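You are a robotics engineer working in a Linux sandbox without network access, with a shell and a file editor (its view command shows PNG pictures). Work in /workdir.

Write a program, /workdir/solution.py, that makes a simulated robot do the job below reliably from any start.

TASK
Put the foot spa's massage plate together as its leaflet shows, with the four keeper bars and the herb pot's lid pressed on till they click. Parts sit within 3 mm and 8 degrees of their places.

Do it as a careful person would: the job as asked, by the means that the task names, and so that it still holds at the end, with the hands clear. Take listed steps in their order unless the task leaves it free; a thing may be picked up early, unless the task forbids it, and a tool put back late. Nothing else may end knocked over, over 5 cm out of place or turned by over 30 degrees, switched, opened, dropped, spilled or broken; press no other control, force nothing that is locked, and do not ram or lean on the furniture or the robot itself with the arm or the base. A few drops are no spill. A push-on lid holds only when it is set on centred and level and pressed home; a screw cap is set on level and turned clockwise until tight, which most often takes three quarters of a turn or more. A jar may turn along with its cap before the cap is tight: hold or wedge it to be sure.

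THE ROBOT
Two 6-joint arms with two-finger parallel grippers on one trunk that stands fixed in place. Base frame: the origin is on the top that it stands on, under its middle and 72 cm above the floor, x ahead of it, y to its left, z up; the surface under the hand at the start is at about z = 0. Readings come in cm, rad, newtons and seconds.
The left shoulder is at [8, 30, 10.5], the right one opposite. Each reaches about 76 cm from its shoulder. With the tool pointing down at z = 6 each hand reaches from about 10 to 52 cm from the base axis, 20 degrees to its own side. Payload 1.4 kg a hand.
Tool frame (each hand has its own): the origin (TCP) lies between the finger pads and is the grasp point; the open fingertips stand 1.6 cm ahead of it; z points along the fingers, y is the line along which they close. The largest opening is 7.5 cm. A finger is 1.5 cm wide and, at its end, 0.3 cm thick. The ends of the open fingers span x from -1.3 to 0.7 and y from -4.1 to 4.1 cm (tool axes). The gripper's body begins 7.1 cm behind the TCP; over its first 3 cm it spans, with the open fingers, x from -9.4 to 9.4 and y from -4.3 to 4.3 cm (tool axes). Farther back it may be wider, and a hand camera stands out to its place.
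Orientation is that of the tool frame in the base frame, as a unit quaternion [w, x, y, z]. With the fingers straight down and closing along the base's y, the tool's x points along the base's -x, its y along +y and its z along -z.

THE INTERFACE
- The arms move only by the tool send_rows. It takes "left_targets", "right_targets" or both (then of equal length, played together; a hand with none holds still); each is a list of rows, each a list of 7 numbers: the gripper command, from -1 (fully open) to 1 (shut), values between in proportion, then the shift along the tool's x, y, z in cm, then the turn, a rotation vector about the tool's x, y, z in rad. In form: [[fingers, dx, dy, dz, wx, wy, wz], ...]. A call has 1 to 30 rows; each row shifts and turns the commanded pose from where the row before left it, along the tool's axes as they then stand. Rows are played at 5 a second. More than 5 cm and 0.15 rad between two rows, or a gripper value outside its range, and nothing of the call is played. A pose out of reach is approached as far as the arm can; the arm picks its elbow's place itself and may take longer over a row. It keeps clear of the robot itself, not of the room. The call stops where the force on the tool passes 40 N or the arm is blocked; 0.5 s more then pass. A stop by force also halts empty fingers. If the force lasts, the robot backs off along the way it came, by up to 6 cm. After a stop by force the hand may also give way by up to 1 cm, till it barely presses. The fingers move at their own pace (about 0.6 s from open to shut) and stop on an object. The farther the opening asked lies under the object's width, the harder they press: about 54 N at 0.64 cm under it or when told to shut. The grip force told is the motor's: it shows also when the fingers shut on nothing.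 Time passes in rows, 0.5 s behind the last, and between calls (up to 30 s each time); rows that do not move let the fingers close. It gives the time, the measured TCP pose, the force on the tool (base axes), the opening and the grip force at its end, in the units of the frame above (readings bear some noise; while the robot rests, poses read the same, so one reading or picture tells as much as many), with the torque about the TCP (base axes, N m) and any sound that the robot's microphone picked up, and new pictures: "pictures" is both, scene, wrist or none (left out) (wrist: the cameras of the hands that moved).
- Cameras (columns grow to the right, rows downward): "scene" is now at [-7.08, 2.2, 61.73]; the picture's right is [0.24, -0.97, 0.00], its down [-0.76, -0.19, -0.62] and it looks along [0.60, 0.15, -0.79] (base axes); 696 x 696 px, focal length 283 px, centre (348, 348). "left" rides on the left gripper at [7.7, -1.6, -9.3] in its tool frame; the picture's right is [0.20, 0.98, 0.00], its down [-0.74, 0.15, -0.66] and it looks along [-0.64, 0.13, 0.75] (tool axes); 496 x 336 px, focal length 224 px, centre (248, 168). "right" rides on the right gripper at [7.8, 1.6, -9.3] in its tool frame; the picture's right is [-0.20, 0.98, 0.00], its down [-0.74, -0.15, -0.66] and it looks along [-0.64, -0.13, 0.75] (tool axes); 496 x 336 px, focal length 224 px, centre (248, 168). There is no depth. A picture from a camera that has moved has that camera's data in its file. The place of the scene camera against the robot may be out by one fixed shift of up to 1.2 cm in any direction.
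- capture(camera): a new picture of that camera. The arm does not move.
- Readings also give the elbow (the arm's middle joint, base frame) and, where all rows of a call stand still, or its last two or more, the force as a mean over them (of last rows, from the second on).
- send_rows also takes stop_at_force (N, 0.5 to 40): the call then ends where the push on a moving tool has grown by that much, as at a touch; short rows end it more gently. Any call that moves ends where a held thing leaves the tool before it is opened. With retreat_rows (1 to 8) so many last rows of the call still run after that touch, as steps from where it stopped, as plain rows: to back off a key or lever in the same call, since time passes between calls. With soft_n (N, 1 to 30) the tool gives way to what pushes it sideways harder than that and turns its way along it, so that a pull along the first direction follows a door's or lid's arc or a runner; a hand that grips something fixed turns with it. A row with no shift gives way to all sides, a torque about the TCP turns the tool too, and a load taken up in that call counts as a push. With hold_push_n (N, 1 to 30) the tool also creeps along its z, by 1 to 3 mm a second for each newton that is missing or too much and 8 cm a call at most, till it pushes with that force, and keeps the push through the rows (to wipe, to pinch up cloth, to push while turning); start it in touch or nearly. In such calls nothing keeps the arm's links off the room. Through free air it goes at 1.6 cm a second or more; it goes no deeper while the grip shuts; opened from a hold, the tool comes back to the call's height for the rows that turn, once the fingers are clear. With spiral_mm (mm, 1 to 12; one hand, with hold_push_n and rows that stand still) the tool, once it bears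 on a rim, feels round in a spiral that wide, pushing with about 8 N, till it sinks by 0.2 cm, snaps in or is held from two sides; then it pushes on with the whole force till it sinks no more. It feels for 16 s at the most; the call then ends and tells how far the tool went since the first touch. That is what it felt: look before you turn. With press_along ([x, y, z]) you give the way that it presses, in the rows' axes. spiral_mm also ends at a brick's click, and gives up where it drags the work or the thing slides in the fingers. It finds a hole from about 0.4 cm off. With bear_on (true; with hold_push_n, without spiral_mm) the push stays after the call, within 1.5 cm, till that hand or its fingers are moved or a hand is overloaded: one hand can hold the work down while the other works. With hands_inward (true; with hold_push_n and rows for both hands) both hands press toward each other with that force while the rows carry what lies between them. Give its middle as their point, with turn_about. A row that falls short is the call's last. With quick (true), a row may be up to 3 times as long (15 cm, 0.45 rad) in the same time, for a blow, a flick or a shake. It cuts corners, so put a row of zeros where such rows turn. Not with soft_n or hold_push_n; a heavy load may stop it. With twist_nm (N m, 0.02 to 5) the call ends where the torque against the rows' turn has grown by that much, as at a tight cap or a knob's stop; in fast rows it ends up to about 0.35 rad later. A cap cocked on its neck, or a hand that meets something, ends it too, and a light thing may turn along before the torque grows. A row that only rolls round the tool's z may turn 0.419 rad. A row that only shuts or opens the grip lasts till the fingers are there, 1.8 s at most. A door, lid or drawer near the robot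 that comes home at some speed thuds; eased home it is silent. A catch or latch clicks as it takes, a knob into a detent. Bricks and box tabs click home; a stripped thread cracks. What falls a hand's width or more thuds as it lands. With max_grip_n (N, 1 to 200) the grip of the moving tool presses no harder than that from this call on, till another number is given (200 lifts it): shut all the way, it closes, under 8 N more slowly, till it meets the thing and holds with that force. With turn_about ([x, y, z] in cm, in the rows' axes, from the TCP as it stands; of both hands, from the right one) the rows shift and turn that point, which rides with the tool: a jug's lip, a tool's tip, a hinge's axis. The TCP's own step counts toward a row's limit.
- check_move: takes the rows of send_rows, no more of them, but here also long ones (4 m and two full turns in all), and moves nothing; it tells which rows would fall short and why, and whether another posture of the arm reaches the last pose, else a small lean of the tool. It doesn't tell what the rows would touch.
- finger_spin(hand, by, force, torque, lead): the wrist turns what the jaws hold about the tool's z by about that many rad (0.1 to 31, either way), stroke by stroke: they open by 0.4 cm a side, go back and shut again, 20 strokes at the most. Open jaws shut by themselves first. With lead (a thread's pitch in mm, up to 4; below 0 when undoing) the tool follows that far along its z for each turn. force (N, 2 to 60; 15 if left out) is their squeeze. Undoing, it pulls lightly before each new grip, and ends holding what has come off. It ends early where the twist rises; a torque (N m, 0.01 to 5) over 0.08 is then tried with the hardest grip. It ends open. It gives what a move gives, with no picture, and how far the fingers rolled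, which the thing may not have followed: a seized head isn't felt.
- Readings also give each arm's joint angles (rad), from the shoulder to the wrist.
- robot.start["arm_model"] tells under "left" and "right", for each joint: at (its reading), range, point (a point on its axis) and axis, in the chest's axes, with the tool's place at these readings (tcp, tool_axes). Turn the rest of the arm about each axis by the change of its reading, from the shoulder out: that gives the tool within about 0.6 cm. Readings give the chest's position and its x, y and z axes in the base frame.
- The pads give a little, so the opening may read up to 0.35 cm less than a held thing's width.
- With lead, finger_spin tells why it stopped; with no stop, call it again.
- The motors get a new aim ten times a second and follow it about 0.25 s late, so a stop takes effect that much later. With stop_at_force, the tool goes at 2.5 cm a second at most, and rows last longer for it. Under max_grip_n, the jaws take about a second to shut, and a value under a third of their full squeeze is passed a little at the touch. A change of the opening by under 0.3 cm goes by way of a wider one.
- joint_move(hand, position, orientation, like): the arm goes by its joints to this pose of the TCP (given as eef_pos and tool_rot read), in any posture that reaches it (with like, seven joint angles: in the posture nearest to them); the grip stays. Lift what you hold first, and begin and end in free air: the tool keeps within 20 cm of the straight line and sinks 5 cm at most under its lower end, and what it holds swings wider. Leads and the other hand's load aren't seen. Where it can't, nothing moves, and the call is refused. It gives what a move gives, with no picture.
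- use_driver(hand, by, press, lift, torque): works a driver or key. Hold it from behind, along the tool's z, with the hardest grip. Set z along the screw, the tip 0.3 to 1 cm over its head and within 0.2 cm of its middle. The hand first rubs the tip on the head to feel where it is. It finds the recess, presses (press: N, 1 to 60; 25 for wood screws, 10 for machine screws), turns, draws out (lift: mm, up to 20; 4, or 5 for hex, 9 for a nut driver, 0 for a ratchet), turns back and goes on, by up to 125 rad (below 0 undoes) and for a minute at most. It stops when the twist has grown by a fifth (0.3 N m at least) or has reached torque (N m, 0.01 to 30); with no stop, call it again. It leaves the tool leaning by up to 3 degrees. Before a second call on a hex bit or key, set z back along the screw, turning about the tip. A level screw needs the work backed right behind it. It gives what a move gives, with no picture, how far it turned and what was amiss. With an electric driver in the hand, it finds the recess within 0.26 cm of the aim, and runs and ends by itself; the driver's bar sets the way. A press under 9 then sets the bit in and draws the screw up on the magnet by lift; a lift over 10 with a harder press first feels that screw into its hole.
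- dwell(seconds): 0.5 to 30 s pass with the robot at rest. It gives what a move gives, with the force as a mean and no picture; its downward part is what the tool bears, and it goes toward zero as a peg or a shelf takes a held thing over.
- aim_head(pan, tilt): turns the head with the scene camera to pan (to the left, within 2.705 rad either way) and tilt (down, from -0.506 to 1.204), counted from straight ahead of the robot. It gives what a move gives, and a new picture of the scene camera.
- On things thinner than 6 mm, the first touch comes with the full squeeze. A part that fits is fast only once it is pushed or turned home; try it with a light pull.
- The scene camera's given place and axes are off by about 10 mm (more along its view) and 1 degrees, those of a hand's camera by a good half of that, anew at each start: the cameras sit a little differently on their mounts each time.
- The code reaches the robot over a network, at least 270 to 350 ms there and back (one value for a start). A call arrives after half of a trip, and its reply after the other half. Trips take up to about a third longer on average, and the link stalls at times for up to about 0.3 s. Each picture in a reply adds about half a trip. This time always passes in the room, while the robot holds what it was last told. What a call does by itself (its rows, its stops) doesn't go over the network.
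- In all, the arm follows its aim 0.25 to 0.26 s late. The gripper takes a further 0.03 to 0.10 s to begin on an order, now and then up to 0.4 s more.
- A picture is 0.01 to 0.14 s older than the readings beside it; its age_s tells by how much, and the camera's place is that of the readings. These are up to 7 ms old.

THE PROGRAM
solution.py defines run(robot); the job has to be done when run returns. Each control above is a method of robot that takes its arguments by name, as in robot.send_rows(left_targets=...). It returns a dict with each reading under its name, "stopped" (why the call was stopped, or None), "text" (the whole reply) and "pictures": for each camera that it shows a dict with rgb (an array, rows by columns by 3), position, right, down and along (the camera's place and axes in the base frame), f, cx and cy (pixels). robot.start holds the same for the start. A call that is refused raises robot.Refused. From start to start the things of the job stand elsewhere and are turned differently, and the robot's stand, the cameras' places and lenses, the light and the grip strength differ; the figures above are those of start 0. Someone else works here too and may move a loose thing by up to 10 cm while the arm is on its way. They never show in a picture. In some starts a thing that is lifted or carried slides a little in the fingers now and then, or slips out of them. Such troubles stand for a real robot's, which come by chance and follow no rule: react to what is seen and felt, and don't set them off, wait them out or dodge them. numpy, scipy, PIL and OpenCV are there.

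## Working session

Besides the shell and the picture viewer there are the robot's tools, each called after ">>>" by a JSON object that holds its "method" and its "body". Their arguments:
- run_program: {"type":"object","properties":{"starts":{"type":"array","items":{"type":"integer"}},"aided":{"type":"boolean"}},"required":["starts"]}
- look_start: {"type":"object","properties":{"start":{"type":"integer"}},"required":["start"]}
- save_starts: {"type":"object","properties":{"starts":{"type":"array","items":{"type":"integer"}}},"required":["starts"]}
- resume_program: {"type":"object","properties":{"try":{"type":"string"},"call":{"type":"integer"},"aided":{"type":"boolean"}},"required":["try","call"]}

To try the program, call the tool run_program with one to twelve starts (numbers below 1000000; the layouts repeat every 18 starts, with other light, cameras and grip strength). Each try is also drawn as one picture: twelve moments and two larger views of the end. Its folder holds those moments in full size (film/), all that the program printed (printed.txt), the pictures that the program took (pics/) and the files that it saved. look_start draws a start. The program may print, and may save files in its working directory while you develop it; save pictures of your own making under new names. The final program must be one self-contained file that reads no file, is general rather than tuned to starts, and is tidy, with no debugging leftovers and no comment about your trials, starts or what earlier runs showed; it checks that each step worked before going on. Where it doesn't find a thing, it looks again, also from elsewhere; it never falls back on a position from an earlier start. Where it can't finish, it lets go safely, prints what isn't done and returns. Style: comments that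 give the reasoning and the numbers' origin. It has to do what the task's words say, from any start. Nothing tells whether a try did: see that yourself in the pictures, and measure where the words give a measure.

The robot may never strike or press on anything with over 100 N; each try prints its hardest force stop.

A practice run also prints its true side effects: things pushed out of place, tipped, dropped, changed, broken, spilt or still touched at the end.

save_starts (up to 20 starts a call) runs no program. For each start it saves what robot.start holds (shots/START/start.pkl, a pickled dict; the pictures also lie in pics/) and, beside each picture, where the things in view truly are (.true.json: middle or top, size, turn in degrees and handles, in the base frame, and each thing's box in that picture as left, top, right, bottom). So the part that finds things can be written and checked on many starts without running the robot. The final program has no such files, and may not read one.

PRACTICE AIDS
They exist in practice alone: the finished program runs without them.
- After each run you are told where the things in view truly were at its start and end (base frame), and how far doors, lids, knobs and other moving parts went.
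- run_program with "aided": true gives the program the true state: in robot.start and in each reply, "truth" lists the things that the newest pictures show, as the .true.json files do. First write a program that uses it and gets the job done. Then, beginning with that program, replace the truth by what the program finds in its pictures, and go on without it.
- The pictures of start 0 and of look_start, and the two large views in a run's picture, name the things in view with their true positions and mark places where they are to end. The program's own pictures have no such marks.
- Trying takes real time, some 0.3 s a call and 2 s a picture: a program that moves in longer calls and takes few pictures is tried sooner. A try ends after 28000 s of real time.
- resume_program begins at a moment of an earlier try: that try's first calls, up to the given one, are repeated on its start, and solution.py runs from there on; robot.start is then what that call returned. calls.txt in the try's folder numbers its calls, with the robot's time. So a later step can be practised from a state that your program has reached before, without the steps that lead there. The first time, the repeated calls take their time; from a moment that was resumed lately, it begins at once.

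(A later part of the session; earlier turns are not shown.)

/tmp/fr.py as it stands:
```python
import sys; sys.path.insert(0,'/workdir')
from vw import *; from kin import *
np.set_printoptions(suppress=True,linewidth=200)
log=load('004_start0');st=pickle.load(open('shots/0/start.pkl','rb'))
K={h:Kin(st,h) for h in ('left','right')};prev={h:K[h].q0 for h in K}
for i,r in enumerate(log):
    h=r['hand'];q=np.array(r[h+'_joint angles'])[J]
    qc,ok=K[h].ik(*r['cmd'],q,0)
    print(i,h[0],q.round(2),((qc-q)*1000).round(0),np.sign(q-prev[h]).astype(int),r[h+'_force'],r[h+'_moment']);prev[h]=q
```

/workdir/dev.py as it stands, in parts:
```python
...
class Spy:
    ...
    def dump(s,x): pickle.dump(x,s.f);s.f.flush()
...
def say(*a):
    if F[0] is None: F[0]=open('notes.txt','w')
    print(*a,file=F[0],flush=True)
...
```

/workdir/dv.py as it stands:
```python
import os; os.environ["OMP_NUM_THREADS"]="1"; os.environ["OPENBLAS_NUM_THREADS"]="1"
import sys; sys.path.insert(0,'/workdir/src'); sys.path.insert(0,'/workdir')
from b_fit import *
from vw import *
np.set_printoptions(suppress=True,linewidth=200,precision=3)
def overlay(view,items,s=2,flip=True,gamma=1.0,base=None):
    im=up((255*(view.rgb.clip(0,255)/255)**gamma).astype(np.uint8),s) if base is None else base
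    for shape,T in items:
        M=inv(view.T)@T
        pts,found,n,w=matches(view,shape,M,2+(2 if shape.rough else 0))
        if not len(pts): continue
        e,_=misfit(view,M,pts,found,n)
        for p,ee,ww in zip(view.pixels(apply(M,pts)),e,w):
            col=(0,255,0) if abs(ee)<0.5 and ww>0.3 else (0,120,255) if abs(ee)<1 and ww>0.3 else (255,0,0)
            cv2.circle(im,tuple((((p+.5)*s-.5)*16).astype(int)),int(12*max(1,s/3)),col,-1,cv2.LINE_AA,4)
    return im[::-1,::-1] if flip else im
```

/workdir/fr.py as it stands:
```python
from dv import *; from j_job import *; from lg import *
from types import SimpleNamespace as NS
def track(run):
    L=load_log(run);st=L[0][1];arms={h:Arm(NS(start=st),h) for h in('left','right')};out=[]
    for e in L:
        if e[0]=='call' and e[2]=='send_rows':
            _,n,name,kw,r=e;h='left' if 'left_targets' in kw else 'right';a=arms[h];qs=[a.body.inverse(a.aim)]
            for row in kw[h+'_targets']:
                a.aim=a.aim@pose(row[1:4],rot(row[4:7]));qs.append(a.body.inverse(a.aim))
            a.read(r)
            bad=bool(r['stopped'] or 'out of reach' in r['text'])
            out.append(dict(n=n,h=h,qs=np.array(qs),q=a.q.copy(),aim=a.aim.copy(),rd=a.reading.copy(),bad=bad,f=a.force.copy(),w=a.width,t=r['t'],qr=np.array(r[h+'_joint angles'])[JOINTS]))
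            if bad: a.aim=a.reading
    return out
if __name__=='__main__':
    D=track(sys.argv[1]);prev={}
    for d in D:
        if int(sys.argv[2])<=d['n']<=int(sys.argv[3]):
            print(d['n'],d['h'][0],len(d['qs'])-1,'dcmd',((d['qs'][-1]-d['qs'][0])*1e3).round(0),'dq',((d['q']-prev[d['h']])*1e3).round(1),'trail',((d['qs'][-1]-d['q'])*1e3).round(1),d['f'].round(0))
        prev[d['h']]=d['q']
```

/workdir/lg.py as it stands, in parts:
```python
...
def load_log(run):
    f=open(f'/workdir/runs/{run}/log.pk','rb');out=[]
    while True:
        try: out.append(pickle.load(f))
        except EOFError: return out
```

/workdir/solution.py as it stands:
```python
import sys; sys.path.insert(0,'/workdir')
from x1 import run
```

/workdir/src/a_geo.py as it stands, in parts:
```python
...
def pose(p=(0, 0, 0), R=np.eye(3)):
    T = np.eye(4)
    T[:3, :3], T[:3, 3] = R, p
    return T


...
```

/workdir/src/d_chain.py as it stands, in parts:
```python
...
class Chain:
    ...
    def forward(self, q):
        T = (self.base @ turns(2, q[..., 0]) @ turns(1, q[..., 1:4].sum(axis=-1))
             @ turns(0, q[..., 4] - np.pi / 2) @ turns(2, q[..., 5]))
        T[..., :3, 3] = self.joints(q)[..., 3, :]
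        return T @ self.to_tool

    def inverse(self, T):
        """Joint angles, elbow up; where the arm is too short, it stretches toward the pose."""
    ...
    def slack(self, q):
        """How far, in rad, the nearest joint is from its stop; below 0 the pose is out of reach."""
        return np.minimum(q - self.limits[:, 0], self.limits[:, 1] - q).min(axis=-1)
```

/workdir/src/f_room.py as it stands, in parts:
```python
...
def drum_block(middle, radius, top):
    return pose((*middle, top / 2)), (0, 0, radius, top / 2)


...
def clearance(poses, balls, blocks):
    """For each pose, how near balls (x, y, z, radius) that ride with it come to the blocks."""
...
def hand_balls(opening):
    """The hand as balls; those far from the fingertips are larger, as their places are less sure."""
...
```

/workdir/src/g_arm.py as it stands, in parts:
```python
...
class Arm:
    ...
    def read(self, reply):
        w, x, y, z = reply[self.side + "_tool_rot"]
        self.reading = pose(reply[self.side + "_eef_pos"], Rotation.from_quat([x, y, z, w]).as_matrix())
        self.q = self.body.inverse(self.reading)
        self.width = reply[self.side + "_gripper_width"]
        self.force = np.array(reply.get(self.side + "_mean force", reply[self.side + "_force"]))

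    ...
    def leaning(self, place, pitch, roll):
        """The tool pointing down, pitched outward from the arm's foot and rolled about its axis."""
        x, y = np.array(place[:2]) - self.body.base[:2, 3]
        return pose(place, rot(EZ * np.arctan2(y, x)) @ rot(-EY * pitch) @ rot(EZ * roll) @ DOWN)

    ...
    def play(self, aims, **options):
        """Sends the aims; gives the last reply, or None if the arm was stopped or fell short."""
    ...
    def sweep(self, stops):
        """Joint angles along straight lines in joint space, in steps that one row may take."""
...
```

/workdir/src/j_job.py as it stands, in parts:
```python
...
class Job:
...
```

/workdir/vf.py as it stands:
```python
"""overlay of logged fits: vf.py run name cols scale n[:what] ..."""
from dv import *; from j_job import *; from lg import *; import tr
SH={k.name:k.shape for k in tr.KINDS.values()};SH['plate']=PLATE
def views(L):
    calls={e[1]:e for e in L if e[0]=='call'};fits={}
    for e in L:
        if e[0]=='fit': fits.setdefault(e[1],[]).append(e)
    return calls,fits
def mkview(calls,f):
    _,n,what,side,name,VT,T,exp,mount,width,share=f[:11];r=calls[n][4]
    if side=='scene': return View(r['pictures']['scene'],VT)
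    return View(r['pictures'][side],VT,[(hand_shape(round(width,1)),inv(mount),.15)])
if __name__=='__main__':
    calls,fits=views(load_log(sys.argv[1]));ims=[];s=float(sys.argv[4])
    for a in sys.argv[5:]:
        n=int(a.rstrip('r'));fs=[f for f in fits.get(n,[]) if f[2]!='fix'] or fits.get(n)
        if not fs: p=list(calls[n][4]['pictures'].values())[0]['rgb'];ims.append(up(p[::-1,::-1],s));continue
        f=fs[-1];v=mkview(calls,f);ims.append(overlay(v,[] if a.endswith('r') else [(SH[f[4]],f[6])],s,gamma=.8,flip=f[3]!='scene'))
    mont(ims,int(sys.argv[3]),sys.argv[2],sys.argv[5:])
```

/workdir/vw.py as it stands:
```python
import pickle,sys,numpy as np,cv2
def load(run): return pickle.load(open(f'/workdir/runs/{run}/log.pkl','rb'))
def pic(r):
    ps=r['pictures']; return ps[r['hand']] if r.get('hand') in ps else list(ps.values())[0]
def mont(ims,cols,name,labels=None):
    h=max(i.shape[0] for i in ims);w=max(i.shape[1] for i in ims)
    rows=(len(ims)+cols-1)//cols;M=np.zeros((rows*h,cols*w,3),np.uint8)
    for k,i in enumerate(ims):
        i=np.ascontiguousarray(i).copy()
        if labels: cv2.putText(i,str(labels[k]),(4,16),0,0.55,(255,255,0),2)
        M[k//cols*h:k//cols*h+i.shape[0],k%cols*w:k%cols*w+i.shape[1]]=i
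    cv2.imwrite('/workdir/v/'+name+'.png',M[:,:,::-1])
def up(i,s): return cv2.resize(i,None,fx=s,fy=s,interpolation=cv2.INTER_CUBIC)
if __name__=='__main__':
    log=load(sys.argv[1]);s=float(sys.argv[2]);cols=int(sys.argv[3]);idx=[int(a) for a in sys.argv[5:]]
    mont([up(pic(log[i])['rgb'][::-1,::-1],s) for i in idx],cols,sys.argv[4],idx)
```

View /workdir/v/a.png

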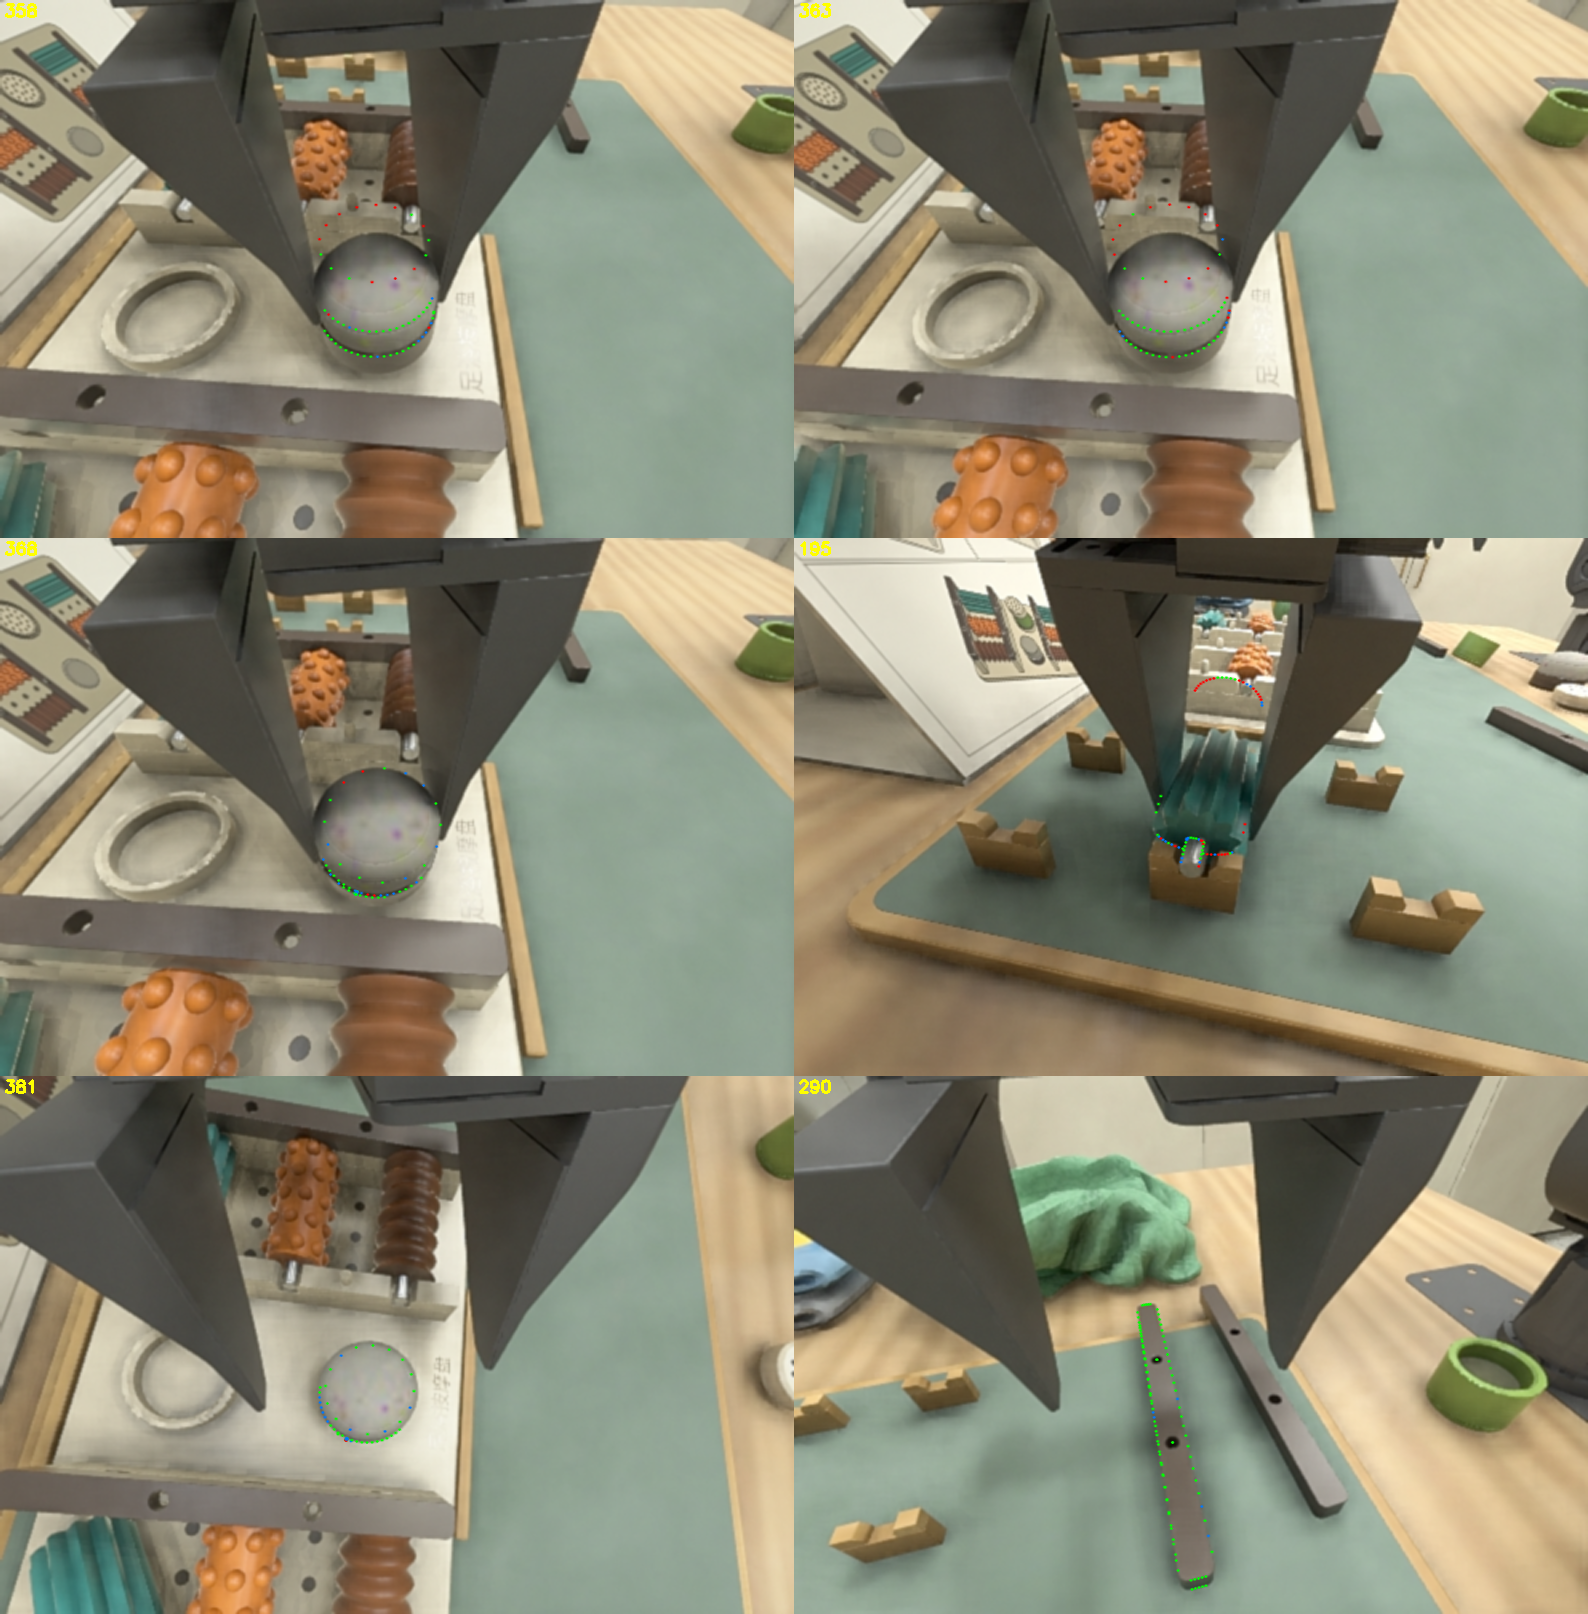

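```bash
cd /workdir; cat > t7.py <<'E'
from fr import *
D=track('010_start1');L=load_log('010_start1');st=L[0][1];a=Arm(NS(start=st),'left')
for d in D:
    if d['n'] in(195,196,197,198,199):
        print(d['n'],d['f'],d['w'],'read',d['rd'][:3,3],d['q'])
        if d['n']==197:
            for q in d['qs']: T=a.body.forward(q);print('   ',q,T[:3,3],T[:3,2],T[:3,0])
for e in L:
    if e[0]=='call' and e[1]==197: print(e[4]['text'])
E
python3 t7.py; python3 vf.py 010_start1 a 2 1.4 185 194 115 102
```

```text
195 [ 0.6 -0.7 -2.7] 2.89 read [45.44 13.04  4.96] [-0.514  0.556  1.418  0.998  1.521  1.047]
196 [ 1.2  0.3 -1.5] 2.89 read [45.5  13.    7.41] [-0.514  0.547  1.335  1.091  1.521  1.047]
197 [-1.1  0.7 -4.2] 2.94 read [51.18 -0.74  7.37] [-0.692  1.171  0.24   1.406  1.462  0.871]
    [-0.515  0.54   1.339  1.093  1.523  1.048] [45.351 12.993  7.579] [ 0.171 -0.042 -0.984] [-0.008  0.999 -0.044]
    [-0.515  0.548  1.236  1.187  1.523  1.048] [45.565 12.895  9.87 ] [ 0.171 -0.042 -0.984] [-0.008  0.999 -0.044]
    [-0.514  0.555  1.133  1.282  1.524  1.049] [45.581 12.909 12.153] [ 0.171 -0.043 -0.984] [-0.008  0.999 -0.045]
    [-0.514  0.563  1.03   1.376  1.524  1.049] [45.4   13.035 14.407] [ 0.172 -0.043 -0.984] [-0.008  0.999 -0.045]
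    [-0.514  0.563  1.03   1.376  1.524  1.049] [45.4   13.035 14.407] [ 0.172 -0.043 -0.984] [-0.008  0.999 -0.045]
    [-0.552  0.665  0.908  1.402  1.518  1.012] [46.259 10.595 13.331] [ 0.168 -0.041 -0.985] [-0.008  0.999 -0.043]
    [-0.591  0.767  0.786  1.428  1.512  0.974] [46.836  8.159 12.038] [ 0.164 -0.04  -0.986] [-0.007  0.999 -0.042]
    [-0.629  0.87   0.664  1.454  1.507  0.937] [47.122  5.762 10.546] [ 0.161 -0.038 -0.986] [-0.006  0.999 -0.04 ]
    [-0.667  0.972  0.542  1.48   1.501  0.9  ] [47.109  3.443  8.877] [ 0.158 -0.036 -0.987] [-0.006  0.999 -0.038]
    [-0.706  1.074  0.42   1.506  1.496  0.863] [46.797  1.237  7.052] [ 0.156 -0.034 -0.987] [-0.005  0.999 -0.035]
    [-0.706  1.074  0.42   1.506  1.496  0.863] [46.797  1.237  7.052] [ 0.156 -0.034 -0.987] [-0.005  0.999 -0.035]
    [-0.707  1.164  0.244  1.579  1.495  0.862] [47.222  0.813  6.936] [ 0.166 -0.043 -0.985] [-0.004  0.999 -0.044]
    [-0.707  1.164  0.244  1.579  1.495  0.862] [47.222  0.813  6.936] [ 0.166 -0.043 -0.985] [-0.004  0.999 -0.044]
198 [-0.66  0.84 -2.35] 4.42 read [49.69 -0.18  8.22] [-0.696  1.107  0.321  1.428  1.474  0.844]
199 [-2.2  2.1 -0.5] 4.42 read [47.75  0.98 13.16] [-0.698  1.001  0.318  1.522  1.486  0.822]
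t: 462.3
left_eef_pos: [51.18, -0.74, 7.37]
left_tool_rot: [0.156, 0.688, 0.706, 0.068]
left_force: [-1.1, 0.7, -4.2]
left_moment: [-0.15, -0.21, -0.01]
left_gripper_width: 2.94
left_gripper_force: 27.1
left_joint angles: [0.691, 1.187, 0.0, 0.209, 1.419, 1.681, -0.871]
left_elbow: [26.6, 13.25, 20.71]
right_eef_pos: [15.89, -54.16, 14.03]
right_tool_rot: [0.021, 0.548, 0.835, -0.042]
right_force: [-0.6, -0.6, -0.9]
right_moment: [-0.03, -0.01, -0.02]
right_gripper_width: 7.48
right_gripper_force: 0.0
right_joint angles: [-1.154, 0.052, 0.0, 1.702, 1.309, 1.618, 0.007]
right_elbow: [7.4, -33.0, 36.76]
left joints allow a turn about the tool's z of: [1.222, 0.0]
chest position: [0.01, -0.01, 10.49]
chest axes: [[1.0, -0.0001, 0.0], [0.0001, 1.0, 0.0], [0.0, 0.0, 1.0]]
head pan, tilt: [-0.002, 0.998]
stops so far: 1, the hardest at 44 N
stopped in row 12 (left hand): the force on the tool passed its limit at 44 N (the readings are from after the stop); the commanded pose is now the measured one
```

View /workdir/v/a.png

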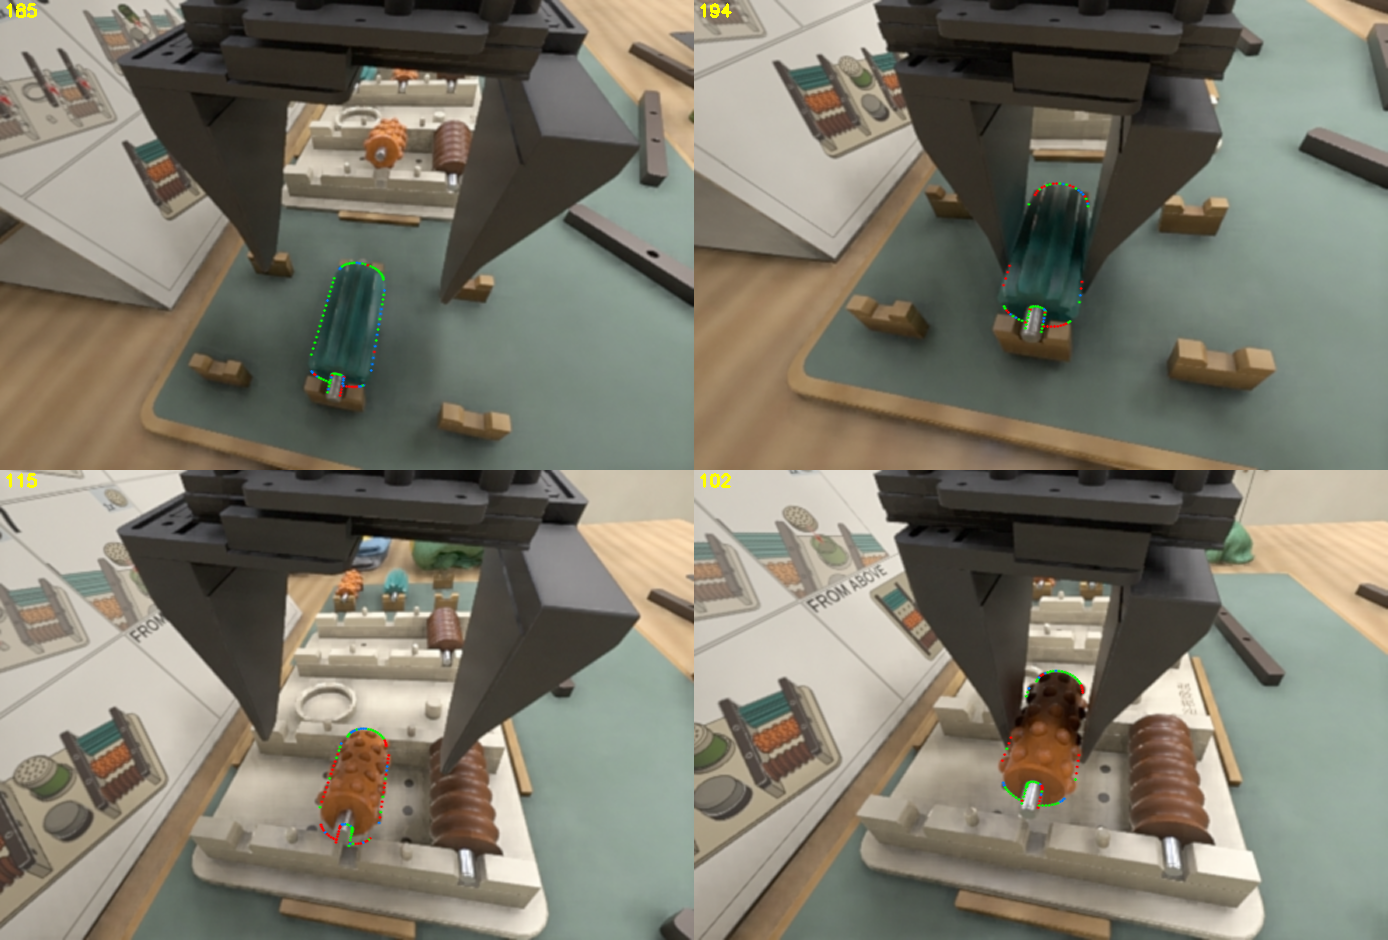

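```bash
cd /workdir; cat > x2.py <<'E'
from dev import *
def run(robot):
    raw=robot;robot=Spy(robot);J=Job(robot);rng=np.random.default_rng(int(os.getcwd().split('start')[-1]))
    rows={a.side+'_targets':a.rows(list(a.body.forward(np.linspace(a.q,a.body.inverse(a.park),19)))[1:]+[a.park]*2) for a in J.arms}
    r=robot.send_rows(**rows,pictures='wrist')
    for a in J.arms: a.read(r);a.aim=a.park
    r=robot.aim_head(pan=0.0,tilt=1.0)
    a=J.arms[rng.integers(2)];sg=np.sign(a.body.base[1,3]);b=a.body
    a.play(list(b.forward(a.sweep([a.q,b.inverse(a.leaning((28,14*sg,15),.1,0))])))[1:])
    out=[];t0=time.time()
    while len(out)<260:
        c,r0,r1=[((6,30*sg),7,19),((0,0),5,15),((6,-30*sg),7,17)][rng.choice(3,p=[.5,.35,.15])]
        ang=rng.uniform(-1.6,1.6);p=np.r_[np.array(c)+rng.uniform(r0,r1)*np.array([np.cos(ang),np.sin(ang)]),rng.choice([1.9,2.5,6.5,11])]
        T=pose(p,rot(EZ*rng.uniform(0,7))@DOWN@rot(EY*rng.uniform(-42,42)*DEG));q=b.inverse(T);op=rng.choice([2.3,5,7.5])
        if b.slack(q)<.03 or clearance(T[None],hand_balls(op),[drum_block((0,0),3,60),drum_block((6,30),4,10),drum_block((6,-30),4,10)])[0]<0: continue
        a.opening=op;path=a.sweep([b.inverse(a.aim),q])[1:]
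        if len(path)>30: continue
        try: r=raw.check_move(**{a.side+'_targets':a.rows(list(b.forward(path)))})
        except raw.Refused as e: r={'text':'REFUSED '+str(e)}
        out.append((a.side,op,path,r['text']))
    pickle.dump(out,open('cm.pkl','wb'));say(time.time()-t0)
E
echo "import sys; sys.path.insert(0,'/workdir')
from x2 import run" > solution.py
```

```text
(no output)
```

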